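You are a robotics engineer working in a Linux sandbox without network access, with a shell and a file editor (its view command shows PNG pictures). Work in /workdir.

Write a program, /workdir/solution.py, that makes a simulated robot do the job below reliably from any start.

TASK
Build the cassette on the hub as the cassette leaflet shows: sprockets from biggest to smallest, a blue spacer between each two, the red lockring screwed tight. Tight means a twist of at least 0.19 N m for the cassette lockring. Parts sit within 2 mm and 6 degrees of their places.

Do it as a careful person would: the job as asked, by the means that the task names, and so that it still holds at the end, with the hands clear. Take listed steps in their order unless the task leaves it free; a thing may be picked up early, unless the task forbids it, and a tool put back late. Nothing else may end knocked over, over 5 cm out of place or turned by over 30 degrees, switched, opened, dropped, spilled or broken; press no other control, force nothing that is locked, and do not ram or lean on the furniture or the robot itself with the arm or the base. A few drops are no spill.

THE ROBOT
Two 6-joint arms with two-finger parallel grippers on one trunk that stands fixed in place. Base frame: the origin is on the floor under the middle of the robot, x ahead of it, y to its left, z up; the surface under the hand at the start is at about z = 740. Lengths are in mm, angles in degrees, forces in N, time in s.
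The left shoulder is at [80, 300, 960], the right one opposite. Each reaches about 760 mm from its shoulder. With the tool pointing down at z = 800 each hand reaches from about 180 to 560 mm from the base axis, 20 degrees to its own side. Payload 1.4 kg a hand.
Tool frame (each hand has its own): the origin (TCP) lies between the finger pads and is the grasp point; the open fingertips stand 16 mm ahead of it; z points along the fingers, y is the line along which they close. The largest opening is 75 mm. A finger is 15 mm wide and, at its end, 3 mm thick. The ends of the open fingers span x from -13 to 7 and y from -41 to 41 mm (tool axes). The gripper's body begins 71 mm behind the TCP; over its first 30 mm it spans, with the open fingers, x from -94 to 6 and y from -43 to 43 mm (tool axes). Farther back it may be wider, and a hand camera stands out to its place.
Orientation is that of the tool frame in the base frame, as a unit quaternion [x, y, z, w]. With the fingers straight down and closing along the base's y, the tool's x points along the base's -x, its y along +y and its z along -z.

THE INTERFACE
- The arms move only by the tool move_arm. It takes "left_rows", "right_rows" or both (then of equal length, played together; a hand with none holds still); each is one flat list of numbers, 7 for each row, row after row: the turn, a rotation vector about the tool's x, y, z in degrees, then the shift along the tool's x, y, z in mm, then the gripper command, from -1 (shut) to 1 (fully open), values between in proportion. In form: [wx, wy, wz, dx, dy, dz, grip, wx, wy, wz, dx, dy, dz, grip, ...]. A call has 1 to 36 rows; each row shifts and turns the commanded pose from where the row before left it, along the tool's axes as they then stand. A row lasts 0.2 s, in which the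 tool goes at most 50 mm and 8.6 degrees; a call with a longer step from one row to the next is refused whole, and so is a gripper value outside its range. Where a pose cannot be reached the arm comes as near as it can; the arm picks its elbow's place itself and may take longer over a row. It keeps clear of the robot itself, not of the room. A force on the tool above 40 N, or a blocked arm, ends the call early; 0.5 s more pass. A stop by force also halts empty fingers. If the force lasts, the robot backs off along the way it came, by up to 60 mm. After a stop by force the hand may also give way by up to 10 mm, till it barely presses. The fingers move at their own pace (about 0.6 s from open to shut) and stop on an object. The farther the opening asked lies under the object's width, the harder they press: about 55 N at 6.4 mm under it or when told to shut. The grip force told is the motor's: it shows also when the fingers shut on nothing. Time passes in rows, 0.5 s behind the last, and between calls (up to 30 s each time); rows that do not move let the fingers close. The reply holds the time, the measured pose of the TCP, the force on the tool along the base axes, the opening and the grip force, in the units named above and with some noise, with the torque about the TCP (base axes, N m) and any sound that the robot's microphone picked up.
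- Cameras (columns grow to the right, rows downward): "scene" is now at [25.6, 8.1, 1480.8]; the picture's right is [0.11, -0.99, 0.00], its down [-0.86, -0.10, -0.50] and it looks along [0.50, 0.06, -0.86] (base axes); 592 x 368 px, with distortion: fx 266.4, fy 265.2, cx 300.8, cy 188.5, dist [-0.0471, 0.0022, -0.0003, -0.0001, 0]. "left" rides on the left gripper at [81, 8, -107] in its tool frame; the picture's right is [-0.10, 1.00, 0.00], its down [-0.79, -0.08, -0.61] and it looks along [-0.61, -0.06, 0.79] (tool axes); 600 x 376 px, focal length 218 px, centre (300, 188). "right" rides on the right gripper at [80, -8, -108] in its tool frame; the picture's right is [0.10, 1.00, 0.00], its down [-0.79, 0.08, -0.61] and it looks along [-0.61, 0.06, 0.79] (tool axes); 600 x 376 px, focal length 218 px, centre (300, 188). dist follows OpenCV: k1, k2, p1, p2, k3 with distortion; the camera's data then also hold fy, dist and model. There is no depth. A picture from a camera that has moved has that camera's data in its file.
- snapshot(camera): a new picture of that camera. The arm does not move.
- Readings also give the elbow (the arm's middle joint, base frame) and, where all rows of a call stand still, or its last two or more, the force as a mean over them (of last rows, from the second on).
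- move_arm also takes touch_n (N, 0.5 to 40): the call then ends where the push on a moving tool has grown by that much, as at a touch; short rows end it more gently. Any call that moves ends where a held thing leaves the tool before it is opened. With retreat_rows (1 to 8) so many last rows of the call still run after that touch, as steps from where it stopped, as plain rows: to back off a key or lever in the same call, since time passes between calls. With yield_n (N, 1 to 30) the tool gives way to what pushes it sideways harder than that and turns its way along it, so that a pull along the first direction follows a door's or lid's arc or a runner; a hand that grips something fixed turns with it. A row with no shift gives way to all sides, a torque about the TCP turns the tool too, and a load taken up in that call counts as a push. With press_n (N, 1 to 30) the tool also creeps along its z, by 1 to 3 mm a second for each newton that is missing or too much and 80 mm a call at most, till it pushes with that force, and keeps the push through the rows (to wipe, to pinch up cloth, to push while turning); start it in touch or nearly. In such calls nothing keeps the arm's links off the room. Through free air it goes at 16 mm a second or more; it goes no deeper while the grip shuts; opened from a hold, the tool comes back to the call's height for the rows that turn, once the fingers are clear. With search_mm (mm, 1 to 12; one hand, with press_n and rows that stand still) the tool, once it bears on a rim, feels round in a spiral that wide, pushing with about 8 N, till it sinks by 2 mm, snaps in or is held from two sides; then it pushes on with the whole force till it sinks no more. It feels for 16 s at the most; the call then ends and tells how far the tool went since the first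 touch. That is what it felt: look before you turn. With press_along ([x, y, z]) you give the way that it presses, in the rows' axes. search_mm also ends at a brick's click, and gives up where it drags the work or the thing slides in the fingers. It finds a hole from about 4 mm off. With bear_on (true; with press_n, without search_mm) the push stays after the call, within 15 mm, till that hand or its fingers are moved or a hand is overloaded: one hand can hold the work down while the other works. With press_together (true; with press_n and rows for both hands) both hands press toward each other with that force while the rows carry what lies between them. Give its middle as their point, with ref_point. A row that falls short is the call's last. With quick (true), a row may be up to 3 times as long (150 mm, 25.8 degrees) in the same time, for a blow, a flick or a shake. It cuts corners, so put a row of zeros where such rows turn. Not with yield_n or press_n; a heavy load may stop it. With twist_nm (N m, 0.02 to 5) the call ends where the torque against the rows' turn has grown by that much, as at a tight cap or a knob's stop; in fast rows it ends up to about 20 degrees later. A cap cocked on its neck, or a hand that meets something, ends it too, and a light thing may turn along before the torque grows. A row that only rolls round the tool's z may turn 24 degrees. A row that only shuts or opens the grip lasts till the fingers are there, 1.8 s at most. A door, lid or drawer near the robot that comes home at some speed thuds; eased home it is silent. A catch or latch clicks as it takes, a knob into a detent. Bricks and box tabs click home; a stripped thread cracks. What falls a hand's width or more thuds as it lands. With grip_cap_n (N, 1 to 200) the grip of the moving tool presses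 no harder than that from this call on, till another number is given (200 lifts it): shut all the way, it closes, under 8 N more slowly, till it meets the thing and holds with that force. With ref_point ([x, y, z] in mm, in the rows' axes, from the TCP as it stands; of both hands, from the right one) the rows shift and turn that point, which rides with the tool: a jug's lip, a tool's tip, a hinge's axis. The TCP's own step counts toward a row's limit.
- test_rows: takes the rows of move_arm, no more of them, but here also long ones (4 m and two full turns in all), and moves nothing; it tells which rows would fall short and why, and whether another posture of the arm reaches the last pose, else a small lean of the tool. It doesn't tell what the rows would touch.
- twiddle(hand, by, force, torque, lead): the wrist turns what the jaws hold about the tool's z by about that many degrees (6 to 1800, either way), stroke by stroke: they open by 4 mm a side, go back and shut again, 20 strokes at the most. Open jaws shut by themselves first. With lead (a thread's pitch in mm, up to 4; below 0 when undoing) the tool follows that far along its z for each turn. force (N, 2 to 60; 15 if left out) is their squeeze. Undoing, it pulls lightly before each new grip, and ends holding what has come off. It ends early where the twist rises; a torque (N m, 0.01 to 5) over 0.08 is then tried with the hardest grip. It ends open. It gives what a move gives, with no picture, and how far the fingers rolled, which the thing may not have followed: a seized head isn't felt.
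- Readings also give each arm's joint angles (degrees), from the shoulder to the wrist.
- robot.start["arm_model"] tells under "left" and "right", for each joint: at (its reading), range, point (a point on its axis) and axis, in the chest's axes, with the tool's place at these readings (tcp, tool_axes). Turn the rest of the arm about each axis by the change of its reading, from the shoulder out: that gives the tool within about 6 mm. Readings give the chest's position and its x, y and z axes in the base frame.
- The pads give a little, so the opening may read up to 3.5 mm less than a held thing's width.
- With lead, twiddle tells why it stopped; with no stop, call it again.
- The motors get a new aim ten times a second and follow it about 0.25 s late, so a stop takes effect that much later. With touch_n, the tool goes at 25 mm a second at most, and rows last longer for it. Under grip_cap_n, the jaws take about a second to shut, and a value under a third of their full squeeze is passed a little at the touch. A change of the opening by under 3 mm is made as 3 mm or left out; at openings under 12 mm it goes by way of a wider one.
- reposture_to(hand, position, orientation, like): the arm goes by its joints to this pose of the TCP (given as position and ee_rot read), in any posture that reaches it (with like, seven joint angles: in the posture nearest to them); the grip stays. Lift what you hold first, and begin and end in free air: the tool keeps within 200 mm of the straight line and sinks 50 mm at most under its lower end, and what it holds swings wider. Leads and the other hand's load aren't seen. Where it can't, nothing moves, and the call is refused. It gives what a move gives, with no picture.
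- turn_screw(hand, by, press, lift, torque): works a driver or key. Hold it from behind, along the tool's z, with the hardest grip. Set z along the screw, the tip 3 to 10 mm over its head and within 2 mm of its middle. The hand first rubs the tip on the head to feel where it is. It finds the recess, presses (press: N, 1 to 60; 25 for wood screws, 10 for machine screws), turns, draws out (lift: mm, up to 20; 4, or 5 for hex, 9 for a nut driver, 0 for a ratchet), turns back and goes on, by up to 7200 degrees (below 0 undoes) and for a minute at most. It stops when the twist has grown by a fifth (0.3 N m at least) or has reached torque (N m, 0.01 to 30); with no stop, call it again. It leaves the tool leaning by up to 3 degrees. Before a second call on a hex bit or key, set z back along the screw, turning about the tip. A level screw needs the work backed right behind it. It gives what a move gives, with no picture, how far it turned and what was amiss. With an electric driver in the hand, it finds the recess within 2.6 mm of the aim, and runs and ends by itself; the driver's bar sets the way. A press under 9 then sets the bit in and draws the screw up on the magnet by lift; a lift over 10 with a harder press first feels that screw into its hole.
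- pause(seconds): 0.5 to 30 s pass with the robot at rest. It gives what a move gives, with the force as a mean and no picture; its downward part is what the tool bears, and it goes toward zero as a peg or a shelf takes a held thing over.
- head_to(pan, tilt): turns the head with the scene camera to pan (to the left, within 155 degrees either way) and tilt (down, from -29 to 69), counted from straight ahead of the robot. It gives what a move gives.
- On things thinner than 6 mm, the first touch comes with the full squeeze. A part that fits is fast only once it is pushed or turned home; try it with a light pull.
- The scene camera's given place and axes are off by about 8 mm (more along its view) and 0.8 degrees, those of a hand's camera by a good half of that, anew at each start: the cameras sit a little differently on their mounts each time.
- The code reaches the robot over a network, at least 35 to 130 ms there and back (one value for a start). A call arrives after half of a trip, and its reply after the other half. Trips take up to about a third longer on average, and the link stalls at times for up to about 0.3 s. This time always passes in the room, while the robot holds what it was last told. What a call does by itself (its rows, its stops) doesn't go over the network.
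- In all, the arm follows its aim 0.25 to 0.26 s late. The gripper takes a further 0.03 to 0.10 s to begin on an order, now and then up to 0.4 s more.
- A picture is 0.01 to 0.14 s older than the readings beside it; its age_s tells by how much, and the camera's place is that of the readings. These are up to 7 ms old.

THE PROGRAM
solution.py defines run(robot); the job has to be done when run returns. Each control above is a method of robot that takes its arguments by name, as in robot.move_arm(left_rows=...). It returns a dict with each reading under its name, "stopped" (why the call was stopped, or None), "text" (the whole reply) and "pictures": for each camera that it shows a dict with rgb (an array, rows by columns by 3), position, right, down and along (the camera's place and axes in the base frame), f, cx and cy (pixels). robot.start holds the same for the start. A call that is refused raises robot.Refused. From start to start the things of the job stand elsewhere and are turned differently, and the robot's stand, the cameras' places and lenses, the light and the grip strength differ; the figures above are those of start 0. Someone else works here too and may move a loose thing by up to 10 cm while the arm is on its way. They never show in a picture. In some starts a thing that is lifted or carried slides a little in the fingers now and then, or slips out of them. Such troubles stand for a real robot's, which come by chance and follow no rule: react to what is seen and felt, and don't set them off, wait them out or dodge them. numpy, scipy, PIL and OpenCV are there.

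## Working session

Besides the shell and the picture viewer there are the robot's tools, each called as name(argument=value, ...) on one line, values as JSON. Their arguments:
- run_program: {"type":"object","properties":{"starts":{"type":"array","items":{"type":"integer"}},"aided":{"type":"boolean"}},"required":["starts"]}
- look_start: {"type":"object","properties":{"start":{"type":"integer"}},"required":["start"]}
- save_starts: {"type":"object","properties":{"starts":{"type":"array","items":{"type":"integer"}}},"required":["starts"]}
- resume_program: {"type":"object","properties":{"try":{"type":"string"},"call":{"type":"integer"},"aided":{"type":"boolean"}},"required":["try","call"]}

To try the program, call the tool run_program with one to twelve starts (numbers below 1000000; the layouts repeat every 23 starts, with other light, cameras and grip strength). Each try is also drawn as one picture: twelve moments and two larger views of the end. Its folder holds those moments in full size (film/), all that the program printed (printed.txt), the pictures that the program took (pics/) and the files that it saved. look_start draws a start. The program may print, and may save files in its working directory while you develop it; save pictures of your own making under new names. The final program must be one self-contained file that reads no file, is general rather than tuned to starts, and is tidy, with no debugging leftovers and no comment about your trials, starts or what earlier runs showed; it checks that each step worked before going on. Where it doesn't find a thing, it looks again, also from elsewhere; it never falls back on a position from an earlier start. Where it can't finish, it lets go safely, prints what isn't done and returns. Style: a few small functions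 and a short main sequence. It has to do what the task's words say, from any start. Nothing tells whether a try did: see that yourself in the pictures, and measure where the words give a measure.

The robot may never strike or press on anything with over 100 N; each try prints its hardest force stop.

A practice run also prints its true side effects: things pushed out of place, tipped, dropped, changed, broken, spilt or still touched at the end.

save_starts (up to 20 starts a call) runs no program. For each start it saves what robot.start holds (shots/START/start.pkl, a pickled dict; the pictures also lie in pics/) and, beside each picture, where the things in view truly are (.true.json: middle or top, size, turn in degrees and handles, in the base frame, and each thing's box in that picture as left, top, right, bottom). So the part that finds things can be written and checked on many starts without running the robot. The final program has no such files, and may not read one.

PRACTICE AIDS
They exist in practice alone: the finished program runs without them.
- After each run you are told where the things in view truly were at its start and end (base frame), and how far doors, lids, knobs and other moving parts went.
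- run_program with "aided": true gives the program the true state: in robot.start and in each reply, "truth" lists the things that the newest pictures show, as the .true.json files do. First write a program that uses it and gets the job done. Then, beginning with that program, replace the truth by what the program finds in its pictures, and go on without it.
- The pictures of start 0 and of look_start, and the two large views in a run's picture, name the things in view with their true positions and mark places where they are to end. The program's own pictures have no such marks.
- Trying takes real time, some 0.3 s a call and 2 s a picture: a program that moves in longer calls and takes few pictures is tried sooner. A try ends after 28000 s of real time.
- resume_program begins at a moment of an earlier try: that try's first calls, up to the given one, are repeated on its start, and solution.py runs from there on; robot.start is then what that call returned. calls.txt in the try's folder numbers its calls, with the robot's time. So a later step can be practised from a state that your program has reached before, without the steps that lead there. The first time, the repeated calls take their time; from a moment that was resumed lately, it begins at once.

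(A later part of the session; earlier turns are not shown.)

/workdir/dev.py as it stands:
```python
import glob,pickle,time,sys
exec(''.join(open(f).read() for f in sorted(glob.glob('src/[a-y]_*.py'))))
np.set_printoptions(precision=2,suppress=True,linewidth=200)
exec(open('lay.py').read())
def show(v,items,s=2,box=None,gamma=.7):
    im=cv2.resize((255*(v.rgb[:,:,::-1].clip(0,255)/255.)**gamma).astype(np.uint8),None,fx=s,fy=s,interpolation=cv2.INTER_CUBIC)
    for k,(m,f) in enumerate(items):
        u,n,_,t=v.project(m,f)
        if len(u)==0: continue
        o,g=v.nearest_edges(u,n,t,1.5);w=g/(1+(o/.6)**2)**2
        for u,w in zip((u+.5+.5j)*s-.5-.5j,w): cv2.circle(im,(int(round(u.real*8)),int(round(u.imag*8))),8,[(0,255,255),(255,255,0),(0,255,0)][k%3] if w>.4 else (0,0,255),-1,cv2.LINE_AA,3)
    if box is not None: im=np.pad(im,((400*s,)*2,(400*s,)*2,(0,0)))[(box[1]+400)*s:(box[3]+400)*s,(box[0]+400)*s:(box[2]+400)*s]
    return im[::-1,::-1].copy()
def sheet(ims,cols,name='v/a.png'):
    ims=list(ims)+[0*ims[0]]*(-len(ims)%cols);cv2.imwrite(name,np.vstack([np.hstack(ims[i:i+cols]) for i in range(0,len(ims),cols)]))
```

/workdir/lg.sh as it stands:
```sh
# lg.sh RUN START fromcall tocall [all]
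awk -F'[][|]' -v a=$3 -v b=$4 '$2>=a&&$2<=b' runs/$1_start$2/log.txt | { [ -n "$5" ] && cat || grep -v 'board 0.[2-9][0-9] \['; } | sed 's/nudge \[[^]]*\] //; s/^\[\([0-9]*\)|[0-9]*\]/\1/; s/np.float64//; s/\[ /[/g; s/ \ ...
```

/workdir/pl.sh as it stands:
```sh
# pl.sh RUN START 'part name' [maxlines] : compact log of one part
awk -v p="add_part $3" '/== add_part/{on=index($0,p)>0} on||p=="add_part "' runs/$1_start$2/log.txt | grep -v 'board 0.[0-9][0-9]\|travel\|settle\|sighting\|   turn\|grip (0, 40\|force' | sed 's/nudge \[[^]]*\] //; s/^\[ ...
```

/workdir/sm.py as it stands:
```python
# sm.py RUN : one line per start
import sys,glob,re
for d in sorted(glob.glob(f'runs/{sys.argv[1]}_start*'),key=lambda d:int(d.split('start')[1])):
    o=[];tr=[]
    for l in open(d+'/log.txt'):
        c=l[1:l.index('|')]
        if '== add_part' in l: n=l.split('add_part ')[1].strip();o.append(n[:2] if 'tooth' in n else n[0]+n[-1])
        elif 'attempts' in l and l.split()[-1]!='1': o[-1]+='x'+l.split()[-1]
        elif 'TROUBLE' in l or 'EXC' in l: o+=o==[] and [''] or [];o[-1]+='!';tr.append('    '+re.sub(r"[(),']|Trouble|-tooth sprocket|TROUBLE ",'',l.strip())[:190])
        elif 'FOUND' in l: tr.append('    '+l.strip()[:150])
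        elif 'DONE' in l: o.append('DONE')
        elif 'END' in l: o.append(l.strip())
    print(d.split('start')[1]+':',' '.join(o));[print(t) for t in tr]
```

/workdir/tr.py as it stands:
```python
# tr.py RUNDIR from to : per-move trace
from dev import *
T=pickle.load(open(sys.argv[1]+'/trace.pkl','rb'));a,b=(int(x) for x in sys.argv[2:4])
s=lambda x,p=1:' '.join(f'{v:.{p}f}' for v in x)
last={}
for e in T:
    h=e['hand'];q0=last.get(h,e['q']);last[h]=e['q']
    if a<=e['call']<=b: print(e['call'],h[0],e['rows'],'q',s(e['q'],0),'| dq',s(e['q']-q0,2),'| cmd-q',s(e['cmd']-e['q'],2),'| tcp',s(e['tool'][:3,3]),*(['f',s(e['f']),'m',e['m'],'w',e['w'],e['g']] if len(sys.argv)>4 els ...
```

run_program(starts=[182,183,174,177,175,167,163,161,162,164,165,166])

```text
start 182: the program ran to its end; ended at 1273 s after 784 calls; force stops 0; side effects: none; picture: runs/040_start182/film.png
truly, at the start (base frame, mm): twenty-eight tooth sprocket middle [578.0, 233.0, 811.0], turned -85.0 degrees; cassette spacer middle [523.0, -18.0, 763.0], turned -85.0 degrees; twenty-five tooth sprocket middle [556.0, 480.0, 805.0], turned -85.0 degrees; cassette spacer middle [530.0, -92.0, 763.0], turned -85.0 degrees; twenty-three tooth sprocket middle [617.0, -225.0, 801.0], turned -85.0 degrees; cassette spacer middle [536.0, -167.0, 763.0], turned -85.0 degrees; twenty-one tooth sprocket middle [596.0, 16.0, 797.0], turned -85.0 degrees; cassette spacer middle [543.0, -242.0, 763.0], turned -85.0 degrees; nineteen tooth sprocket middle [567.0, 358.0, 793.0], turned -85.0 degrees; cassette spacer middle [448.0, -24.0, 763.0], turned -85.0 degrees; seventeen tooth sprocket middle [607.0, -102.0, 789.0], turned -85.0 degrees; cassette spacer middle [455.0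, -99.0, 763.0], turned -85.0 degrees; fifteen tooth sprocket middle [449.0, 396.0, 763.0], turned 20.0 degrees; cassette spacer middle [461.0, -174.0, 763.0], turned -85.0 degrees; fourteen tooth sprocket middle [441.0, 488.0, 763.0], turned 13.0 degrees; cassette spacer middle [468.0, -248.0, 763.0], turned -85.0 degrees
truly, at the end (base frame, mm): twenty-eight tooth sprocket middle [462.0, 107.0, 850.0], turned -86.0 degrees; twenty-five tooth sprocket middle [462.0, 108.0, 855.0], turned -86.0 degrees; twenty-three tooth sprocket middle [462.0, 108.0, 859.0], turned 114.0 degrees; twenty-one tooth sprocket middle [462.0, 108.0, 864.0], turned 113.0 degrees; nineteen tooth sprocket middle [462.0, 108.0, 868.0], turned -5.0 degrees; seventeen tooth sprocket middle [462.0, 108.0, 873.0], turned 114.0 degrees; fifteen tooth sprocket middle [462.0, 108.0, 877.0], turned -5.0 degrees; fourteen tooth sprocket middle [462.0, 108.0, 881.0], turned -46.0 degrees; thirteen tooth sprocket middle [462.0, 108.0, 886.0], turned -6.0 degrees; cassette lockring middle [462.0, 108.0, 893.0], turned -155.0 degrees; hub in its jig middle [462.0, 108.0, 826.0], turned -85.0 degrees; cassette board middle [512.0, 112.0, 755.0], turned -85.0 degrees
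The cassette is built and its lockring is tight.

start 183: the program ran to its end; ended at 1325 s after 856 calls; force stops 0; side effects: none; picture: runs/040_start183/film.png
truly, at the start (base frame, mm): twenty-eight tooth sprocket middle [601.0, 26.0, 811.0], turned -95.0 degrees; cassette spacer middle [504.0, -211.0, 763.0], turned -95.0 degrees; twenty-five tooth sprocket middle [623.0, 273.0, 805.0], turned -95.0 degrees; cassette spacer middle [497.0, -286.0, 763.0], turned -95.0 degrees; twenty-three tooth sprocket middle [561.0, -431.0, 801.0], turned -95.0 degrees; cassette spacer middle [491.0, -361.0, 763.0], turned -95.0 degrees; twenty-one tooth sprocket middle [582.0, -191.0, 797.0], turned -95.0 degrees; cassette spacer middle [484.0, -435.0, 763.0], turned -95.0 degrees; nineteen tooth sprocket middle [613.0, 151.0, 793.0], turned -95.0 degrees; cassette spacer middle [429.0, -205.0, 763.0], turned -95.0 degrees; seventeen tooth sprocket middle [572.0, -309.0, 789.0], turned -95.0 degrees; cassette spacer middle [423.0, -279.0, 763.0], turned -95.0 degrees; fifteen tooth sprocket middle [503.0, 209.0, 763.0], turned 10.0 degrees; cassette spacer middle [416.0, -354.0, 763.0], turned -95.0 degrees; fourteen tooth sprocket middle [512.0, 301.0, 763.0], turned 3.0 degrees; cassette spacer middle [409.0, -429.0, 763.0], turned -95.0 degrees
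truly, at the end (base frame, mm): twenty-eight tooth sprocket middle [466.0, -77.0, 850.0], turned -96.0 degrees; twenty-five tooth sprocket middle [466.0, -76.0, 855.0], turned 25.0 degrees; twenty-three tooth sprocket middle [466.0, -76.0, 859.0], turned 104.0 degrees; twenty-one tooth sprocket middle [466.0, -76.0, 864.0], turned 103.0 degrees; cassette spacer middle [466.0, -77.0, 884.0], turned -44.0 degrees; nineteen tooth sprocket middle [466.0, -76.0, 868.0], turned 24.0 degrees; seventeen tooth sprocket middle [466.0, -76.0, 873.0], turned 103.0 degrees; fifteen tooth sprocket middle [466.0, -77.0, 877.0], turned -16.0 degrees; fourteen tooth sprocket middle [466.0, -77.0, 881.0], turned -56.0 degrees; thirteen tooth sprocket middle [466.0, -76.0, 886.0], turned -16.0 degrees; cassette lockring middle [466.0, -76.0, 893.0], turned -45.0 degrees; hub in its jig middle [466.0, -76.0, 826.0], turned -95.0 degrees; cassette board middle [516.0, -81.0, 755.0], turned -95.0 degrees
spacer 7: it doesn't go onto the hub
spacer 7: it doesn't go onto the hub
The cassette is built and its lockring is tight.

start 174: the program ran to its end; ended at 1207 s after 762 calls; force stops 0; side effects: none; picture: runs/040_start174/film.png
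truly, at the start (base frame, mm): twenty-eight tooth sprocket middle [523.0, 201.0, 811.0], turned -83.0 degrees; cassette spacer middle [476.0, -51.0, 763.0], turned -83.0 degrees; twenty-five tooth sprocket middle [493.0, 447.0, 805.0], turned -83.0 degrees; cassette spacer middle [485.0, -126.0, 763.0], turned -83.0 degrees; twenty-three tooth sprocket middle [577.0, -255.0, 801.0], turned -83.0 degrees; cassette spacer middle [494.0, -200.0, 763.0], turned -83.0 degrees; twenty-one tooth sprocket middle [548.0, -16.0, 797.0], turned -83.0 degrees; cassette spacer middle [503.0, -275.0, 763.0], turned -83.0 degrees; nineteen tooth sprocket middle [508.0, 326.0, 793.0], turned -83.0 degrees; cassette spacer middle [402.0, -60.0, 763.0], turned -83.0 degrees; seventeen tooth sprocket middle [562.0, -133.0, 789.0], turned -83.0 degrees; cassette spacer middle [410.0, -135.0, 763.0], turned -83.0 degrees; fifteen tooth sprocket middle [389.0, 360.0, 763.0], turned 22.0 degrees; cassette spacer middle [419.0, -209.0, 763.0], turned -83.0 degrees; fourteen tooth sprocket middle [378.0, 451.0, 763.0], turned 15.0 degrees; cassette spacer middle [428.0, -283.0, 763.0], turned -83.0 degrees
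truly, at the end (base frame, mm): twenty-eight tooth sprocket middle [411.0, 72.0, 850.0], turned -85.0 degrees; twenty-five tooth sprocket middle [411.0, 72.0, 855.0], turned -84.0 degrees; twenty-three tooth sprocket middle [411.0, 73.0, 859.0], turned 117.0 degrees; twenty-one tooth sprocket middle [411.0, 73.0, 864.0], turned 115.0 degrees; nineteen tooth sprocket middle [411.0, 72.0, 868.0], turned -4.0 degrees; seventeen tooth sprocket middle [411.0, 73.0, 873.0], turned 115.0 degrees; fifteen tooth sprocket middle [411.0, 72.0, 877.0], turned -4.0 degrees; fourteen tooth sprocket middle [411.0, 73.0, 881.0], turned -44.0 degrees; thirteen tooth sprocket middle [411.0, 72.0, 886.0], turned -4.0 degrees; cassette lockring middle [411.0, 72.0, 893.0], turned -173.0 degrees; hub in its jig middle [411.0, 72.0, 826.0], turned -83.0 degrees; cassette leaflet middle [718.0, 346.0, 873.0], turned -80.0 degrees; cassette board middle [461.0, 78.0, 755.0], turned -83.0 degrees
The cassette is built and its lockring is tight.

start 177: the program ran to its end; ended at 1328 s after 786 calls; force stops 0; side effects: none; picture: runs/040_start177/film.png
truly, at the start (base frame, mm): twenty-eight tooth sprocket middle [579.0, 205.0, 811.0], turned -88.0 degrees; cassette spacer middle [513.0, -42.0, 763.0], turned -88.0 degrees; twenty-five tooth sprocket middle [569.0, 453.0, 805.0], turned -88.0 degrees; cassette spacer middle [516.0, -117.0, 763.0], turned -88.0 degrees; twenty-three tooth sprocket middle [598.0, -253.0, 801.0], turned -88.0 degrees; cassette spacer middle [519.0, -192.0, 763.0], turned -88.0 degrees; twenty-one tooth sprocket middle [588.0, -12.0, 797.0], turned -88.0 degrees; cassette spacer middle [522.0, -267.0, 763.0], turned -88.0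 degrees; nineteen tooth sprocket middle [574.0, 331.0, 793.0], turned -88.0 degrees; cassette spacer middle [438.0, -45.0, 763.0], turned -88.0 degrees; seventeen tooth sprocket middle [593.0, -130.0, 789.0], turned -88.0 degrees; cassette spacer middle [441.0, -120.0, 763.0], turned -88.0 degrees; fifteen tooth sprocket middle [458.0, 375.0, 763.0], turned 17.0 degrees; cassette spacer middle [444.0, -195.0, 763.0], turned -88.0 degrees; fourteen tooth sprocket middle [454.0, 467.0, 763.0], turned 10.0 degrees; cassette spacer middle [447.0, -270.0, 763.0], turned -88.0 degrees
truly, at the end (base frame, mm): twenty-eight tooth sprocket middle [451.0, 90.0, 850.0], turned -84.0 degrees; twenty-five tooth sprocket middle [451.0, 90.0, 855.0], turned -84.0 degrees; twenty-three tooth sprocket middle [451.0, 90.0, 859.0], turned 116.0 degrees; twenty-one tooth sprocket middle [451.0, 90.0, 864.0], turned 116.0 degrees; nineteen tooth sprocket middle [452.0, 90.0, 868.0], turned -4.0 degrees; seventeen tooth sprocket middle [451.0, 90.0, 873.0], turned 116.0 degrees; fifteen tooth sprocket middle [452.0, 90.0, 877.0], turned -4.0 degrees; fourteen tooth sprocket middle [452.0, 90.0, 881.0], turned -44.0 degrees; thirteen tooth sprocket middle [452.0, 90.0, 886.0], turned -44.0 degrees; cassette lockring middle [452.0, 90.0, 893.0], turned -150.0 degrees; hub in its jig middle [452.0, 90.0, 826.0], turned -83.0 degrees; cassette board middle [507.0, 88.0, 755.0], turned -88.0 degrees
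spacer 8: the right arm's move ended early (stopped in row 11 (right hand): the held thing left the tool; the commanded pose is now the measured one)
spacer 8: the right arm's move ended early (stopped in row 12 (right hand): the held thing left the tool; the commanded pose is now the measured one)
The cassette is built and its lockring is tight.

start 175: the program ran to its end; ended at 1284 s after 806 calls; force stops 0; side effects: none; picture: runs/040_start175/film.png
truly, at the start (base frame, mm): twenty-eight tooth sprocket middle [570.0, 111.0, 811.0], turned -95.0 degrees; cassette spacer middle [474.0, -126.0, 763.0], turned -95.0 degrees; twenty-five tooth sprocket middle [590.0, 358.0, 805.0], turned -95.0 degrees; cassette spacer middle [467.0, -201.0, 763.0], turned -95.0 degrees; twenty-three tooth sprocket middle [531.0, -346.0, 801.0], turned -95.0 degrees; cassette spacer middle [461.0, -276.0, 763.0], turned -95.0 degrees; twenty-one tooth sprocket middle [551.0, -106.0, 797.0], turned -95.0 degrees; cassette spacer middle [455.0, -350.0, 763.0], turned -95.0 degrees; nineteen tooth sprocket middle [580.0, 237.0, 793.0], turned -95.0 degrees; cassette spacer middle [399.0, -120.0, 763.0], turned -95.0 degrees; seventeen tooth sprocket middle [542.0, -224.0, 789.0], turned -95.0 degrees; cassette spacer middle [393.0, -195.0, 763.0], turned -95.0 degrees; fifteen tooth sprocket middle [471.0, 294.0, 763.0], turned 10.0 degrees; cassette spacer middle [386.0, -269.0, 763.0], turned -95.0 degrees; fourteen tooth sprocket middle [478.0, 386.0, 763.0], turned 3.0 degrees; cassette spacer middle [380.0, -344.0, 763.0], turned -95.0 degrees
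truly, at the end (base frame, mm): twenty-eight tooth sprocket middle [434.0, 8.0, 850.0], turned -96.0 degrees; twenty-five tooth sprocket middle [435.0, 8.0, 855.0], turned 25.0 degrees; twenty-three tooth sprocket middle [435.0, 8.0, 859.0], turned 104.0 degrees; twenty-one tooth sprocket middle [435.0, 8.0, 864.0], turned 103.0 degrees; nineteen tooth sprocket middle [435.0, 8.0, 868.0], turned -14.0 degrees; seventeen tooth sprocket middle [434.0, 8.0, 873.0], turned 105.0 degrees; fifteen tooth sprocket middle [435.0, 8.0, 877.0], turned -15.0 degrees; fourteen tooth sprocket middle [435.0, 8.0, 881.0], turned -55.0 degrees; thirteen tooth sprocket middle [434.0, 8.0, 886.0], turned -14.0 degrees; cassette lockring middle [435.0, 8.0, 893.0], turned -119.0 degrees
The cassette is built and its lockring is tight.

start 167: the program ran to its end; ended at 1236 s after 778 calls; force stops 0; side effects: none; picture: runs/040_start167/film.png
truly, at the start (base frame, mm): twenty-eight tooth sprocket middle [554.0, 53.0, 811.0], turned -96.0 degrees; cassette spacer middle [452.0, -182.0, 763.0], turned -96.0 degrees; twenty-five tooth sprocket middle [582.0, 299.0, 805.0], turned -96.0 degrees; cassette spacer middle [443.0, -256.0, 763.0], turned -96.0 degrees; twenty-three tooth sprocket middle [503.0, -403.0, 801.0], turned -96.0 degrees; cassette spacer middle [435.0, -331.0, 763.0], turned -96.0 degrees; twenty-one tooth sprocket middle [530.0, -164.0, 797.0], turned -96.0 degrees; cassette spacer middle [427.0, -405.0, 763.0], turned -96.0 degrees; nineteen tooth sprocket middle [568.0, 178.0, 793.0], turned -96.0 degrees; cassette spacer middle [377.0, -174.0, 763.0], turned -96.0 degrees; seventeen tooth sprocket middle [517.0, -281.0, 789.0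], turned -96.0 degrees; cassette spacer middle [369.0, -248.0, 763.0], turned -96.0 degrees; fifteen tooth sprocket middle [460.0, 238.0, 763.0], turned 9.0 degrees; cassette spacer middle [360.0, -323.0, 763.0], turned -96.0 degrees; fourteen tooth sprocket middle [471.0, 330.0, 763.0], turned 2.0 degrees; cassette spacer middle [352.0, -397.0, 763.0], turned -96.0 degrees
truly, at the end (base frame, mm): twenty-eight tooth sprocket middle [416.0, -47.0, 850.0], turned -98.0 degrees; twenty-five tooth sprocket middle [417.0, -46.0, 855.0], turned 23.0 degrees; twenty-three tooth sprocket middle [416.0, -46.0, 859.0], turned 102.0 degrees; twenty-one tooth sprocket middle [416.0, -47.0, 864.0], turned 102.0 degrees; nineteen tooth sprocket middle [416.0, -46.0, 868.0], turned -17.0 degrees; seventeen tooth sprocket middle [416.0, -47.0, 873.0], turned 102.0 degrees; fifteen tooth sprocket middle [416.0, -47.0, 877.0], turned -18.0 degrees; fourteen tooth sprocket middle [416.0, -47.0, 881.0], turned -58.0 degrees; thirteen tooth sprocket middle [416.0, -47.0, 886.0], turned -15.0 degrees; cassette lockring middle [416.0, -47.0, 893.0], turned -47.0 degrees; hub in its jig middle [416.0, -47.0, 826.0], turned -97.0 degrees; cassette board middle [466.0, -52.0, 755.0], turned -96.0 degrees; pedal leaflet middle [752.0, -315.0, 873.0], turned -96.0 degrees
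The cassette is built and its lockring is tight.

start 163: the program ran to its end; ended at 1305 s after 823 calls; force stops 0; side effects: none; picture: runs/040_start163/film.png
truly, at the start (base frame, mm): twenty-eight tooth sprocket middle [588.0, 33.0, 811.0], turned -97.0 degrees; cassette spacer middle [483.0, -200.0, 763.0], turned -97.0 degrees; twenty-five tooth sprocket middle [618.0, 280.0, 805.0], turned -97.0 degrees; cassette spacer middle [474.0, -275.0, 763.0], turned -97.0 degrees; twenty-three tooth sprocket middle [533.0, -422.0, 801.0], turned -97.0 degrees; cassette spacer middle [465.0, -349.0, 763.0], turned -97.0 degrees; twenty-one tooth sprocket middle [562.0, -183.0, 797.0], turned -97.0 degrees; cassette spacer middle [456.0, -424.0, 763.0], turned -97.0 degrees; nineteen tooth sprocket middle [604.0, 159.0, 793.0], turned -97.0 degrees; cassette spacer middle [409.0, -191.0, 763.0], turned -97.0 degrees; seventeen tooth sprocket middle [548.0, -300.0, 789.0], turned -97.0 degrees; cassette spacer middle [400.0, -266.0, 763.0], turned -97.0 degrees; fifteen tooth sprocket middle [496.0, 220.0, 763.0], turned 8.0 degrees; cassette spacer middle [391.0, -340.0, 763.0], turned -97.0 degrees; fourteen tooth sprocket middle [508.0, 311.0, 763.0], turned 1.0 degrees; cassette spacer middle [382.0, -414.0, 763.0], turned -97.0 degrees
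truly, at the end (base frame, mm): twenty-eight tooth sprocket middle [450.0, -65.0, 850.0], turned -98.0 degrees; twenty-five tooth sprocket middle [450.0, -64.0, 855.0], turned 22.0 degrees; twenty-three tooth sprocket middle [450.0, -64.0, 859.0], turned 102.0 degrees; twenty-one tooth sprocket middle [450.0, -64.0, 864.0], turned 101.0 degrees; cassette spacer middle [450.0, -65.0, 884.0], turned -49.0 degrees; nineteen tooth sprocket middle [450.0, -64.0, 868.0], turned -18.0 degrees; seventeen tooth sprocket middle [450.0, -64.0, 873.0], turned 102.0 degrees; fifteen tooth sprocket middle [450.0, -64.0, 877.0], turned -18.0 degrees; fourteen tooth sprocket middle [450.0, -64.0, 881.0], turned -58.0 degrees; thirteen tooth sprocket middle [450.0, -64.0, 886.0], turned -17.0 degrees; cassette lockring middle [450.0, -64.0, 893.0], turned -47.0 degrees; hub in its jig middle [450.0, -64.0, 826.0], turned -97.0 degrees; cassette board middle [499.0, -70.0, 755.0], turned -97.0 degrees
spacer 7: it doesn't go onto the hub
The cassette is built and its lockring is tight.

start 161: the program ran to its end; ended at 1253 s after 791 calls; force stops 0; side effects: none; picture: runs/040_start161/film.png
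truly, at the start (base frame, mm): twenty-eight tooth sprocket middle [548.0, 152.0, 811.0], turned -85.0 degrees; cassette spacer middle [493.0, -98.0, 763.0], turned -85.0 degrees; twenty-five tooth sprocket middle [527.0, 399.0, 805.0], turned -85.0 degrees; cassette spacer middle [500.0, -173.0, 763.0], turned -85.0 degrees; twenty-three tooth sprocket middle [588.0, -305.0, 801.0], turned -85.0 degrees; cassette spacer middle [506.0, -247.0, 763.0], turned -85.0 degrees; twenty-one tooth sprocket middle [567.0, -65.0, 797.0], turned -85.0 degrees; cassette spacer middle [513.0, -322.0, 763.0], turned -85.0 degrees; nineteen tooth sprocket middle [537.0, 278.0, 793.0], turned -85.0 degrees; cassette spacer middle [419.0, -104.0, 763.0], turned -85.0 degrees; seventeen tooth sprocket middle [577.0, -182.0, 789.0], turned -85.0 degrees; cassette spacer middle [425.0, -179.0, 763.0], turned -85.0 degrees; fifteen tooth sprocket middle [420.0, 316.0, 763.0], turned 20.0 degrees; cassette spacer middle [432.0, -254.0, 763.0], turned -85.0 degrees; fourteen tooth sprocket middle [412.0, 408.0, 763.0], turned 13.0 degrees; cassette spacer middle [438.0, -329.0, 763.0], turned -85.0 degrees
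truly, at the end (base frame, mm): twenty-eight tooth sprocket middle [433.0, 27.0, 850.0], turned -87.0 degrees; twenty-five tooth sprocket middle [433.0, 28.0, 855.0], turned -86.0 degrees; twenty-three tooth sprocket middle [433.0, 28.0, 859.0], turned 114.0 degrees; twenty-one tooth sprocket middle [432.0, 28.0, 864.0], turned 113.0 degrees; nineteen tooth sprocket middle [433.0, 28.0, 868.0], turned -6.0 degrees; seventeen tooth sprocket middle [432.0, 28.0, 873.0], turned 114.0 degrees; fifteen tooth sprocket middle [433.0, 28.0, 877.0], turned -6.0 degrees; fourteen tooth sprocket middle [433.0, 28.0, 881.0], turned -46.0 degrees; thirteen tooth sprocket middle [432.0, 28.0, 886.0], turned -5.0 degrees; cassette lockring middle [433.0, 28.0, 893.0], turned -157.0 degrees; hub in its jig middle [433.0, 28.0, 826.0], turned -85.0 degrees
The cassette is built and its lockring is tight.

start 162: the program ran to its end; ended at 1247 s after 796 calls; force stops 0; side effects: none; picture: runs/040_start162/film.png
truly, at the start (base frame, mm): twenty-eight tooth sprocket middle [559.0, 131.0, 811.0], turned -87.0 degrees; cassette spacer middle [494.0, -116.0, 763.0], turned -87.0 degrees; twenty-five tooth sprocket middle [548.0, 379.0, 805.0], turned -87.0 degrees; cassette spacer middle [497.0, -191.0, 763.0], turned -87.0 degrees; twenty-three tooth sprocket middle [579.0, -327.0, 801.0], turned -87.0 degrees; cassette spacer middle [500.0, -266.0, 763.0], turned -87.0 degrees; twenty-one tooth sprocket middle [568.0, -87.0, 797.0], turned -87.0 degrees; cassette spacer middle [504.0, -341.0, 763.0], turned -87.0 degrees; nineteen tooth sprocket middle [553.0, 257.0, 793.0], turned -87.0 degrees; cassette spacer middle [419.0, -120.0, 763.0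], turned -87.0 degrees; seventeen tooth sprocket middle [574.0, -204.0, 789.0], turned -87.0 degrees; cassette spacer middle [422.0, -195.0, 763.0], turned -87.0 degrees; fifteen tooth sprocket middle [438.0, 300.0, 763.0], turned 18.0 degrees; cassette spacer middle [425.0, -270.0, 763.0], turned -87.0 degrees; fourteen tooth sprocket middle [433.0, 392.0, 763.0], turned 11.0 degrees; cassette spacer middle [429.0, -345.0, 763.0], turned -87.0 degrees
truly, at the end (base frame, mm): twenty-eight tooth sprocket middle [438.0, 11.0, 850.0], turned -89.0 degrees; twenty-five tooth sprocket middle [438.0, 12.0, 855.0], turned 32.0 degrees; twenty-three tooth sprocket middle [438.0, 12.0, 859.0], turned 111.0 degrees; twenty-one tooth sprocket middle [438.0, 12.0, 864.0], turned 111.0 degrees; nineteen tooth sprocket middle [438.0, 12.0, 868.0], turned -8.0 degrees; seventeen tooth sprocket middle [438.0, 12.0, 873.0], turned 112.0 degrees; fifteen tooth sprocket middle [438.0, 12.0, 877.0], turned -9.0 degrees; fourteen tooth sprocket middle [438.0, 12.0, 881.0], turned -49.0 degrees; thirteen tooth sprocket middle [438.0, 11.0, 886.0], turned -8.0 degrees; cassette lockring middle [438.0, 11.0, 893.0], turned -115.0 degrees
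lockring: the fingers missed it
The cassette is built and its lockring is tight.

start 164: the program ran to its end; ended at 1215 s after 774 calls; force stops 0; side effects: none; picture: runs/040_start164/film.png
truly, at the start (base frame, mm): twenty-eight tooth sprocket middle [593.0, 160.0, 811.0], turned -93.0 degrees; cassette spacer middle [504.0, -80.0, 763.0], turned -93.0 degrees; twenty-five tooth sprocket middle [607.0, 407.0, 805.0], turned -93.0 degrees; cassette spacer middle [500.0, -155.0, 763.0], turned -93.0 degrees; twenty-three tooth sprocket middle [568.0, -299.0, 801.0], turned -93.0 degrees; cassette spacer middle [496.0, -230.0, 763.0], turned -93.0 degrees; twenty-one tooth sprocket middle [581.0, -58.0, 797.0], turned -93.0 degrees; cassette spacer middle [492.0, -305.0, 763.0], turned -93.0 degrees; nineteen tooth sprocket middle [600.0, 286.0, 793.0], turned -93.0 degrees; cassette spacer middle [429.0, -76.0, 763.0], turned -93.0 degrees; seventeen tooth sprocket middle [575.0, -176.0, 789.0], turned -93.0 degrees; cassette spacer middle [425.0, -151.0, 763.0], turned -93.0 degrees; fifteen tooth sprocket middle [489.0, 340.0, 763.0], turned 12.0 degrees; cassette spacer middle [421.0, -226.0, 763.0], turned -93.0 degrees; fourteen tooth sprocket middle [494.0, 432.0, 763.0], turned 5.0 degrees; cassette spacer middle [417.0, -301.0, 763.0], turned -93.0 degrees
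truly, at the end (base frame, mm): twenty-eight tooth sprocket middle [461.0, 52.0, 850.0], turned -94.0 degrees; twenty-five tooth sprocket middle [461.0, 53.0, 855.0], turned -93.0 degrees; twenty-three tooth sprocket middle [461.0, 53.0, 859.0], turned 106.0 degrees; twenty-one tooth sprocket middle [461.0, 53.0, 864.0], turned 105.0 degrees; nineteen tooth sprocket middle [461.0, 53.0, 868.0], turned -15.0 degrees; seventeen tooth sprocket middle [461.0, 53.0, 873.0], turned 105.0 degrees; fifteen tooth sprocket middle [461.0, 52.0, 877.0], turned -14.0 degrees; fourteen tooth sprocket middle [461.0, 52.0, 881.0], turned -54.0 degrees; thirteen tooth sprocket middle [461.0, 53.0, 886.0], turned -14.0 degrees; cassette lockring middle [461.0, 53.0, 893.0], turned -163.0 degrees; hub in its jig middle [461.0, 53.0, 826.0], turned -93.0 degrees
The cassette is built and its lockring is tight.

start 165: the program ran to its end; ended at 1136 s after 724 calls; force stops 0; side effects: none; picture: runs/040_start165/film.png
truly, at the start (base frame, mm): twenty-eight tooth sprocket middle [558.0, 98.0, 811.0], turned -92.0 degrees; cassette spacer middle [473.0, -144.0, 763.0], turned -92.0 degrees; twenty-five tooth sprocket middle [566.0, 346.0, 805.0], turned -92.0 degrees; cassette spacer middle [471.0, -219.0, 763.0], turned -92.0 degrees; twenty-three tooth sprocket middle [542.0, -361.0, 801.0], turned -92.0 degrees; cassette spacer middle [468.0, -294.0, 763.0], turned -92.0 degrees; twenty-one tooth sprocket middle [550.0, -120.0, 797.0], turned -92.0 degrees; cassette spacer middle [465.0, -369.0, 763.0], turned -92.0 degrees; nineteen tooth sprocket middle [562.0, 224.0, 793.0], turned -92.0 degrees; cassette spacer middle [398.0, -141.0, 763.0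], turned -92.0 degrees; seventeen tooth sprocket middle [546.0, -238.0, 789.0], turned -92.0 degrees; cassette spacer middle [396.0, -216.0, 763.0], turned -92.0 degrees; fifteen tooth sprocket middle [450.0, 276.0, 763.0], turned 13.0 degrees; cassette spacer middle [393.0, -291.0, 763.0], turned -92.0 degrees; fourteen tooth sprocket middle [453.0, 368.0, 763.0], turned 6.0 degrees; cassette spacer middle [390.0, -366.0, 763.0], turned -92.0 degrees
truly, at the end (base frame, mm): twenty-eight tooth sprocket middle [427.0, -12.0, 850.0], turned -93.0 degrees; twenty-five tooth sprocket middle [428.0, -12.0, 855.0], turned 28.0 degrees; twenty-three tooth sprocket middle [428.0, -11.0, 859.0], turned 107.0 degrees; twenty-one tooth sprocket middle [428.0, -11.0, 864.0], turned 107.0 degrees; nineteen tooth sprocket middle [428.0, -12.0, 868.0], turned -13.0 degrees; seventeen tooth sprocket middle [428.0, -11.0, 873.0], turned 107.0 degrees; fifteen tooth sprocket middle [428.0, -12.0, 877.0], turned -13.0 degrees; fourteen tooth sprocket middle [428.0, -12.0, 881.0], turned -53.0 degrees; thirteen tooth sprocket middle [428.0, -12.0, 886.0], turned -12.0 degrees; cassette lockring middle [428.0, -12.0, 893.0], turned -117.0 degrees; hub in its jig middle [428.0, -12.0, 826.0], turned -92.0 degrees
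The cassette is built and its lockring is tight.

start 166: the program ran to its end; ended at 1225 s after 790 calls; force stops 0; side effects: none; picture: runs/040_start166/film.png
truly, at the start (base frame, mm): twenty-eight tooth sprocket middle [585.0, 125.0, 811.0], turned -94.0 degrees; cassette spacer middle [494.0, -115.0, 763.0], turned -94.0 degrees; cassette spacer middle [489.0, -190.0, 763.0], turned -94.0 degrees; twenty-three tooth sprocket middle [556.0, -333.0, 801.0], turned -94.0 degrees; cassette spacer middle [484.0, -264.0, 763.0], turned -94.0 degrees; twenty-one tooth sprocket middle [571.0, -93.0, 797.0], turned -94.0 degrees; cassette spacer middle [480.0, -339.0, 763.0], turned -94.0 degrees; nineteen tooth sprocket middle [593.0, 250.0, 793.0], turned -94.0 degrees; cassette spacer middle [419.0, -110.0, 763.0], turned -94.0 degrees; seventeen tooth sprocket middle [564.0, -211.0, 789.0], turned -94.0 degrees; cassette spacer middle [414.0, -185.0, 763.0], turned -94.0 degrees; fifteen tooth sprocket middle [482.0, 305.0, 763.0], turned 11.0 degrees; cassette spacer middle [410.0, -260.0, 763.0], turned -94.0 degrees; fourteen tooth sprocket middle [488.0, 397.0, 763.0], turned 4.0 degrees; cassette spacer middle [405.0, -335.0, 763.0], turned -94.0 degrees; thirteen tooth sprocket middle [477.0, 216.0, 763.0], turned -3.0 degrees
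truly, at the end (base frame, mm): twenty-eight tooth sprocket middle [452.0, 18.0, 850.0], turned -95.0 degrees; twenty-five tooth sprocket middle [452.0, 19.0, 855.0], turned 26.0 degrees; twenty-three tooth sprocket middle [452.0, 19.0, 859.0], turned 106.0 degrees; twenty-one tooth sprocket middle [452.0, 19.0, 864.0], turned 105.0 degrees; nineteen tooth sprocket middle [452.0, 19.0, 868.0], turned -14.0 degrees; seventeen tooth sprocket middle [452.0, 19.0, 873.0], turned 27.0 degrees; fifteen tooth sprocket middle [452.0, 19.0, 877.0], turned -14.0 degrees; fourteen tooth sprocket middle [452.0, 18.0, 881.0], turned -54.0 degrees; thirteen tooth sprocket middle [452.0, 19.0, 886.0], turned -15.0 degrees; cassette lockring middle [452.0, 19.0, 893.0], turned -123.0 degrees
The cassette is built and its lockring is tight.
```

```bash
cd /workdir; cp -r src old/src_040; python3 sm.py 040 | cut -c1-260; sh pl.sh 040 177 'spacer 8' 200 | cut -c1-210 | grep -v "pic[0-9]* . board" | head -90
```

```text
161: 28 s1 25 s2 23 s3 21 s4 19 s5 17x2 s6 15 s7 14 s8 13 lg DONE [791|1252] END real 4743 cpu 230
162: 28 s1 25 s2 23 s3 21 s4 19 s5 17 s6 15 s7 14 s8 13 lgx2! DONE [796|1247] END real 4565 cpu 228
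    [727|1132] lockring [fit_part 1389 screw_tight 1227] the fingers missed it
    [749|1177] FOUND 0.61 [-126.1 -113.8 893.7] [ 0.3 -1. ]
163: 28 s1 25 s2 23 s3 21 s4 19 s5 17 s6 15 s7! 14 s8 13 lg DONE [823|1305] END real 4323 cpu 230
    [572|929] spacer 7 [fit_part 1388 put_on 1159] "it doesnt go onto the hub"
164: 28 s1 25 s2 23 s3 21 s4 19 s5 17x2 s6 15 s7 14 s8 13 lg DONE [774|1215] END real 4406 cpu 237
165: 28 s1 25 s2 23 s3 21 s4 19 s5 17 s6 15 s7 14 s8 13 lg DONE [724|1136] END real 3917 cpu 214
166: 28 s1 25 s2 23 s3 21 s4 19 s5 17 s6 15 s7 14 s8x4 13 lgx2 DONE [790|1225] END real 4182 cpu 227
167: 28 s1 25 s2 23 s3 21 s4 19 s5 17 s6 15 s7 14 s8 13 lg DONE [778|1236] END real 3734 cpu 216
174: 28 s1 25 s2 23 s3 21 s4 19 s5 17 s6 15 s7 14 s8 13 lg DONE [762|1207] END real 4359 cpu 227
175: 28 s1 25 s2 23 s3 21x3 s4 19 s5 17 s6 15 s7x3 14 s8 13 lgx3 DONE [806|1284] END real 4522 cpu 233
177: 28 s1 25 s2 23 s3 21 s4 19 s5 17 s6 15 s7 14 s8!! 13 lg DONE [786|1328] END real 5422 cpu 252
    [574|980] spacer 8 [fit_part 1388 put_on 1158 thread_on 1133 follow 553 send 541] "the right arms move ended early stopped in row 11 right hand: the held thing left the tool; the commanded p
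    [576|984] spacer 8 [fit_part 1385 carry 1099 _travel 1520 travel 826 follow 553 send 541] "the right arms move ended early stopped in row 12 right hand: the held thing left the tool; the com
    [601|1044] FOUND 0.00 [-132.8 -117. 887. ] [ 4.8 -0.2]
    [610|1080] FOUND 0.61 [-131.3 -110.2 881.7] [0.4 0. ]
182: 28x3 s1 25 s2 23 s3 21 s4 19 s5 17 s6 15 s7 14 s8 13 lg DONE [784|1273] END real 4191 cpu 230
183: 28 s1 25 s2 23 s3 21 s4 19 s5 17 s6 15 s7!! 14 s8 13 lg DONE [856|1325] END real 4485 cpu 248
    [546|867] spacer 7 [fit_part 1388 put_on 1159] "it doesnt go onto the hub"
    [583|913] spacer 7 [fit_part 1388 put_on 1159] "it doesnt go onto the hub"
    [610|979] FOUND 0.57 [-125.2 -115.1 876.5] [ 1. -1.6]
561 == put_on spacer 8
563 0.72 [0.3 -1.2 921.] [0. 0.1] h[7.9 -0.5 15.9]
573 !! move_arm ['stopped in row 11 (right hand): the held thing left the tool; the commanded pose is now the measured one']
574 TROUBLE("the right arm's move ended early (stopped in row 11 (right hand): the held thing left the tool; the commanded pose is now the measured on
574 == regroup spacer 8
574 == carry spacer 8
575 !! move_arm ['stopped in row 12 (right hand): the held thing left the tool; the commanded pose is now the measured one']
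576 == regroup spacer 8
578 grip (14,) -> 13.9 0.1
601 FOUND 0.00 [-132.8 -117. 887.] [4.8 -0.2]
610 FOUND 0.61 [-131.3 -110.2 881.7] [0.4 0.]
610 SEATED -1.03 0.4
```

View /workdir/runs/040_start177/film.png

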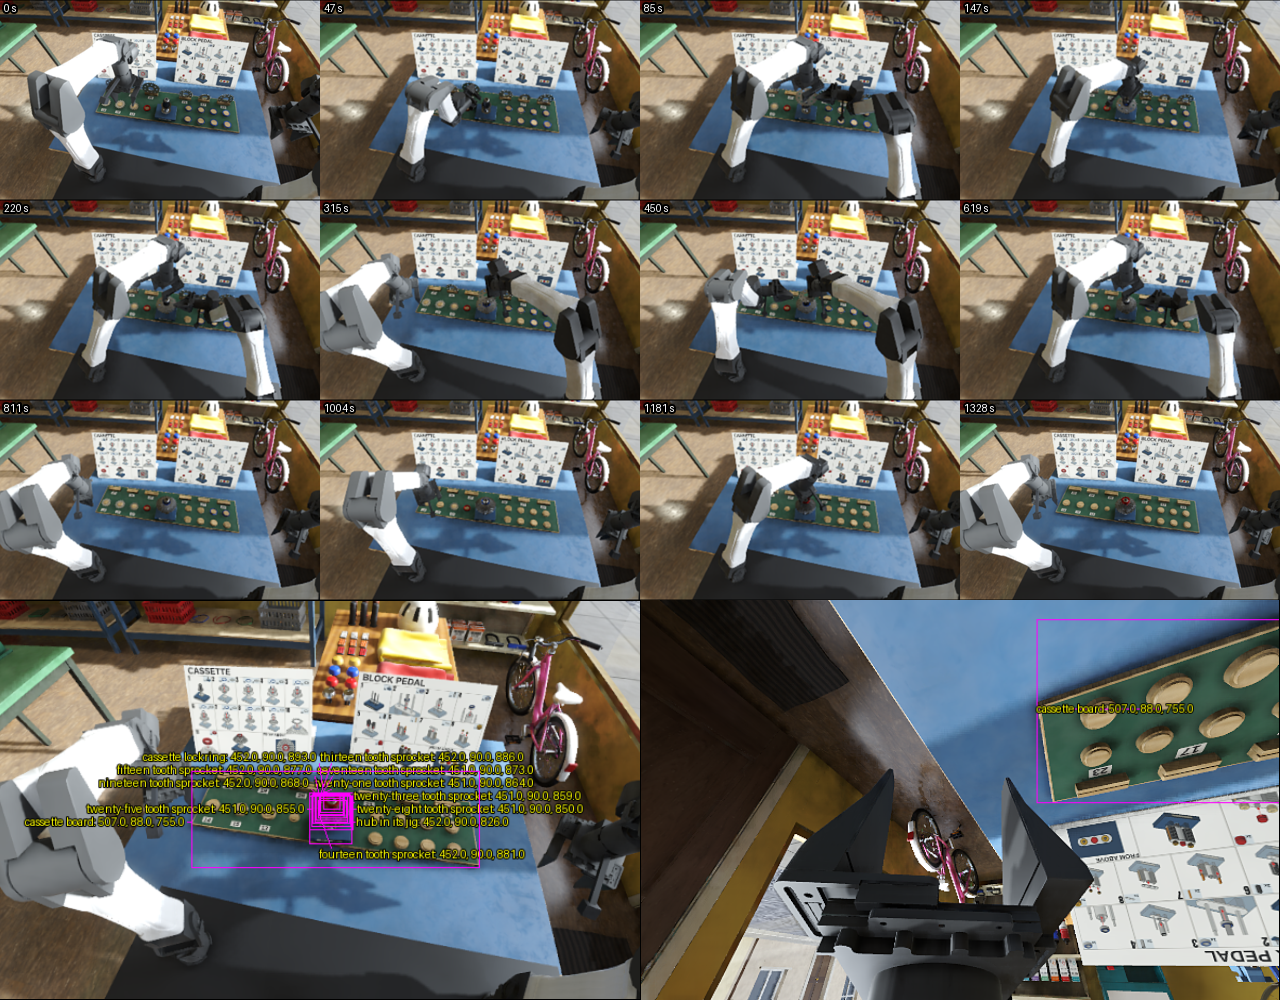

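```bash
cd /workdir && sh lg.sh 040 177 556 586 all | cut -c1-200; python3 tr.py runs/040_start177 570 579 | cut -c1-220
```

```text
556 pic556 r board 0.61 [-0.6 -0.5 -1.1] hub 0.00 FAIL [-0.2 -0.2 1.5]
556 part 0.46 at [-75.3 -468.9 763.] tilt [-0.2 0.1] phase 10.0
556 part 0.43 at [-75.3 -468.7 763.2] tilt [-0.9 -0.3] phase 10.0
556 part 0.44 at [-75.6 -468.7 763.3] tilt [-0.7 -0.3] phase 10.0
557 grip (0, 100) -> 39.1 52.4 q [4. 36. 98. 10. -0. 5.]
558 lifted [0.5 -0.5 33.6] 39.1
559 pic559 r board 0.58 [0.2 0.6 0.2] hub 0.00 FAIL [-0.2 -0.2 1.5]
559 part 0.45 at [-75.1 -469.4 796.1] tilt [-0.7 -0.4] phase 9.7 inhand [7.5 -0.4 16.5] [-0.3 0. 0.8]
559 part 0.45 at [-75.1 -469.4 796.1] tilt [-0.7 -0.4] phase 9.7 inhand [7.5 -0.4 16.4] [-0.3 -0. 0.8]
559 part 0.45 at [-75.1 -469.4 796.1] tilt [-0.7 -0.5] phase 9.7 inhand [7.5 -0.5 16.5] [-0.3 0. 0.8]
559 == carry spacer 8
559 travel r rise 0 16
561 pic561 r board 0.65 [1. -1. -0.] hub 0.39 [-0.2 -0.2 0.1]
561 part 0.69 ONHUB [0.3 -1.2 920.8] tilt [-0.1 0.1] phase 19.8 inhand [7.8 -0.5 16.1] [-0.2 0.1 0.8]
561 == put_on spacer 8
562 pic562 r board 0.65 [0.1 -0.1 -0.] hub 0.39 [-0.3 -0.2 -0.2]
563 pic563 r board 0.65 [0.1 -0.1 -0.] hub 0.39 [-0.3 -0.2 -0.4]
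563 part 0.72 ONHUB [0.3 -1.2 921.] tilt [0. 0.1] phase 19.9 inhand [7.9 -0.5 15.9] [-0.3 0.2 0.8]
564 settle r 1 [-1.5 0.3 0.1] lag [-0. -0. -0. 0.9 0.3 -0.7]
565 pic565 r board 0.69 [-1.2 1. -0.5] hub 0.44 [-0.2 -0.2 -0.8]
565 part 0.68 ONHUB [-4.6 0.2 900.2] tilt [-5.1 -5.8] phase -19.5 inhand [8. -0.5 15.8] [-0.2 0.4 0.8]
567 settle r 2 [-0.3 0.4 0.7] lag [-0. -0. -0. 0.8 0.3 -0.6]
568 pic568 r board 0.74 [-0.4 0.9 0.5] hub 0.43 [-0.2 0. -0.5]
568 part 0.54 ONHUB [-2.2 -0.3 892.2] tilt [-5.2 -6.5] phase -19.7 inhand [8. -0.4 15.8] [-0.4 0.3 0.9]
572 settle r 4 [-0.7 0.6 0.9] lag [-0. -0. -0. 0.9 0.2 -0.5]
573 !! move_arm ['stopped in row 11 (right hand): the held thing left the tool; the commanded pose is now the measured one']
574 TROUBLE spacer 8 [('fit_part', 1388), ('put_on', 1158), ('thread_on', 1133), ('follow', 553), ('send', 541)] Trouble("the right arm's move ended early (stop
574 == regroup spacer 8
574 == carry spacer 8
574 travel r rise 60 14
575 !! move_arm ['stopped in row 12 (right hand): the held thing left the tool; the commanded pose is now the measured one']
576 TROUBLE spacer 8 [('fit_part', 1385), ('carry', 1099), ('_travel', 1520), ('travel', 826), ('follow', 553), ('send', 541)] Trouble("the right arm's move end
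576 == regroup spacer 8
578 grip (14.0,) -> 13.9 0.1 q [44. 39. 48. 55. 7. -3.]
580 travel r rise 0 22
581 travel l rise 0 6
583 travel l rise 0 9
585 travel l rise 0 12
570 r 1 q 43 34 71 31 7 -3 | dq 0.31 -0.11 -0.56 0.57 -0.02 0.31 | cmd-q 0.08 -0.16 -0.38 -0.17 -0.03 0.29 | tcp -132.6 -119.4 908.5
571 r 1 q 43 34 71 31 7 -3 | dq -0.32 0.15 0.10 -0.75 0.18 -0.20 | cmd-q 0.00 0.66 0.64 0.00 -0.13 -0.17 | tcp -129.1 -120.3 908.3
572 r 1 q 43 34 71 31 7 -3 | dq 0.33 -0.09 -0.08 0.60 -0.26 0.02 | cmd-q 0.19 -0.54 0.75 0.13 -0.23 0.32 | tcp -131.8 -119.6 908.2
574 r 18 q 43 35 71 28 7 -3 | dq -0.12 0.88 0.39 -2.92 0.26 0.08 | cmd-q 0.81 8.27 -13.65 19.79 -1.64 -0.62 | tcp -125.8 -115.1 904.3
576 r 18 q 44 39 48 55 7 -3 | dq 0.85 4.37 -23.50 26.62 -0.33 -0.13 | cmd-q -0.15 2.45 1.97 -1.26 -1.46 -0.71 | tcp -131.3 -110.5 958.8
577 r 1 q 44 39 48 55 7 -3 | dq 0.07 -0.01 0.01 -0.01 -0.04 0.05 | cmd-q -0.08 0.06 -0.03 0.05 0.07 -0.05 | tcp -131.7 -110.1 958.8
578 r 2 q 44 39 48 55 7 -3 | dq 0.00 0.04 -0.07 0.03 -0.00 0.00 | cmd-q -0.01 0.01 0.05 0.01 0.03 0.00 | tcp -131.6 -110.0 958.8
579 r 6 q 43 33 51 58 7 -4 | dq -0.38 -6.15 3.20 3.04 0.08 -0.20 | cmd-q -0.39 -0.73 -0.04 0.86 0.58 -0.58 | tcp -147.4 -128.2 988.8
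```

```bash
cd /workdir && sh pl.sh 040 183 'spacer 7' 200 | cut -c1-150; sh pl.sh 040 163 'spacer 7' 200 | cut -c1-150; cat pl.sh
```

```text
515 == put_on spacer 7
517 0.66 [0.9 2.1 921.2] [-0.9 -0.2] h[0.6 0.7 11.8]
523 spiral
528 0.59 [-0.8 -0.3 890.2] [-7.4 -4.3] h[0.7 0.8 11.6]
529 spiral
536 0.56 [-0.9 -0.6 892.1] [-7.3 -4.1] h[0.7 0.8 11.7]
538 spiral
544 0.63 [-0.9 -0.5 891.1] [-7.8 -4.4] h[0.7 0.8 11.7]
545 spiral
546 0.41 [1.1 0.8 885.] [-0.1 0.3] h[0.9 0.6 11.5]
546 TROUBLE("it doesn't go onto the hub")
546 == regroup spacer 7
546 == carry spacer 7
548 0.68 [-1.7 0.9 923.1] [-0.3 -0.8] h[0.6 0.7 11.7]
548 == put_on spacer 7
550 0.68 [-1.7 0.9 923.] [-0.4 -1.] h[0.6 0.7 11.8]
561 spiral
565 0.59 [-1.9 -1.4 890.6] [-6.6 -3.8] h[0.6 0.8 11.7]
566 spiral
573 0.57 [0.1 0.3 889.3] [-7.6 -4.5] h[0.7 0.8 11.6]
576 spiral
581 0.57 [-1.4 -1.4 890.2] [-7.5 -4.5] h[0.7 0.8 11.4]
582 spiral
583 0.36 [0.5 0.5 885.4] [0.1 0.1] h[1. 0.7 11.2]
583 TROUBLE("it doesn't go onto the hub")
583 == regroup spacer 7
586 grip (55.5,) -> 55.5 0.1
610 FOUND 0.57 [-125.2 -115.1 876.5] [1. -1.6]
610 SEATED -1.84 1.9

535 == put_on spacer 7
537 0.63 [2.9 3.7 921.3] [-0.7 -0.3] h[1.3 0.8 13.1]
547 spiral
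552 0.47 [-0.3 -1.3 890.6] [-8.4 -3.4] h[0.9 0.8 13.5]
555 spiral
562 0.51 [1.6 -0.6 891.1] [-7.8 -3.2] h[0.8 0.8 13.9]
565 spiral
570 0.47 [-0.9 -1.5 891.] [-7.6 -3.6] h[1.3 0.8 12.9]
571 spiral
572 0.37 [0.6 0.8 884.5] [-0.9 0.4] h[1.5 0.7 12.5]
572 TROUBLE("it doesn't go onto the hub")
572 == regroup spacer 7
572 == carry spacer 7
574 0.67 [0.2 0.3 922.5] [-0.7 0.2] h[1.5 0.7 12.9]
574 == put_on spacer 7
576 0.65 [0.3 0.5 922.3] [-0.9 0.1] h[1.4 0.8 13.]
584 spiral
585 0.35 [0.7 0.7 884.3] [1.1 -0.2] h[1.5 0.6 12.5]
587 grip (53.5,) -> 53.3 0.0
589 0.52 [0.3 0.5 878.5] [1.1 0.3]
589 SEATED 0.39 1.0

# pl.sh RUN START 'part name' [maxlines] : compact log of one part
awk -v p="add_part $3" '/== add_part/{on=index($0,p)>0} on||p=="add_part "' runs/$1_start$2/log.txt | grep -v 'board 0.[0-9][0-9]\|travel\|settle\|sighting\|   turn\|grip (0, 40\|force' | sed 's/nudge \[[^]]*\] //; s/^\[\([0-9]*\)|[0-9]*\]/\1/; s/\[ /[/g; s/ \]/]/g; s/ phase [-0-9.]*//; s/ q \[.*//; s/\.0,/,/g; s/\.0\]/]/g; s/TROUBLE.*Trouble/TROUBLE/; s/\(inhand [^]]*\]\).*/\1/; s/ONHUB //; s/part //; s/inhand /h/; s/tilt //' | awk '/^[0-9]* 0\.[0-9][0-9] /{if($2>=b){p=$0;b=$2};next} /TRUE/{$1="";$2="T";gsub(/[(),]/,"");print p $0;p="";b=0;next}{if(p)print p;p="";b=0;print}' | awk '/== put_on/{on=1} on' | cut -c1-150 | head -${4:-60}; echo
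```

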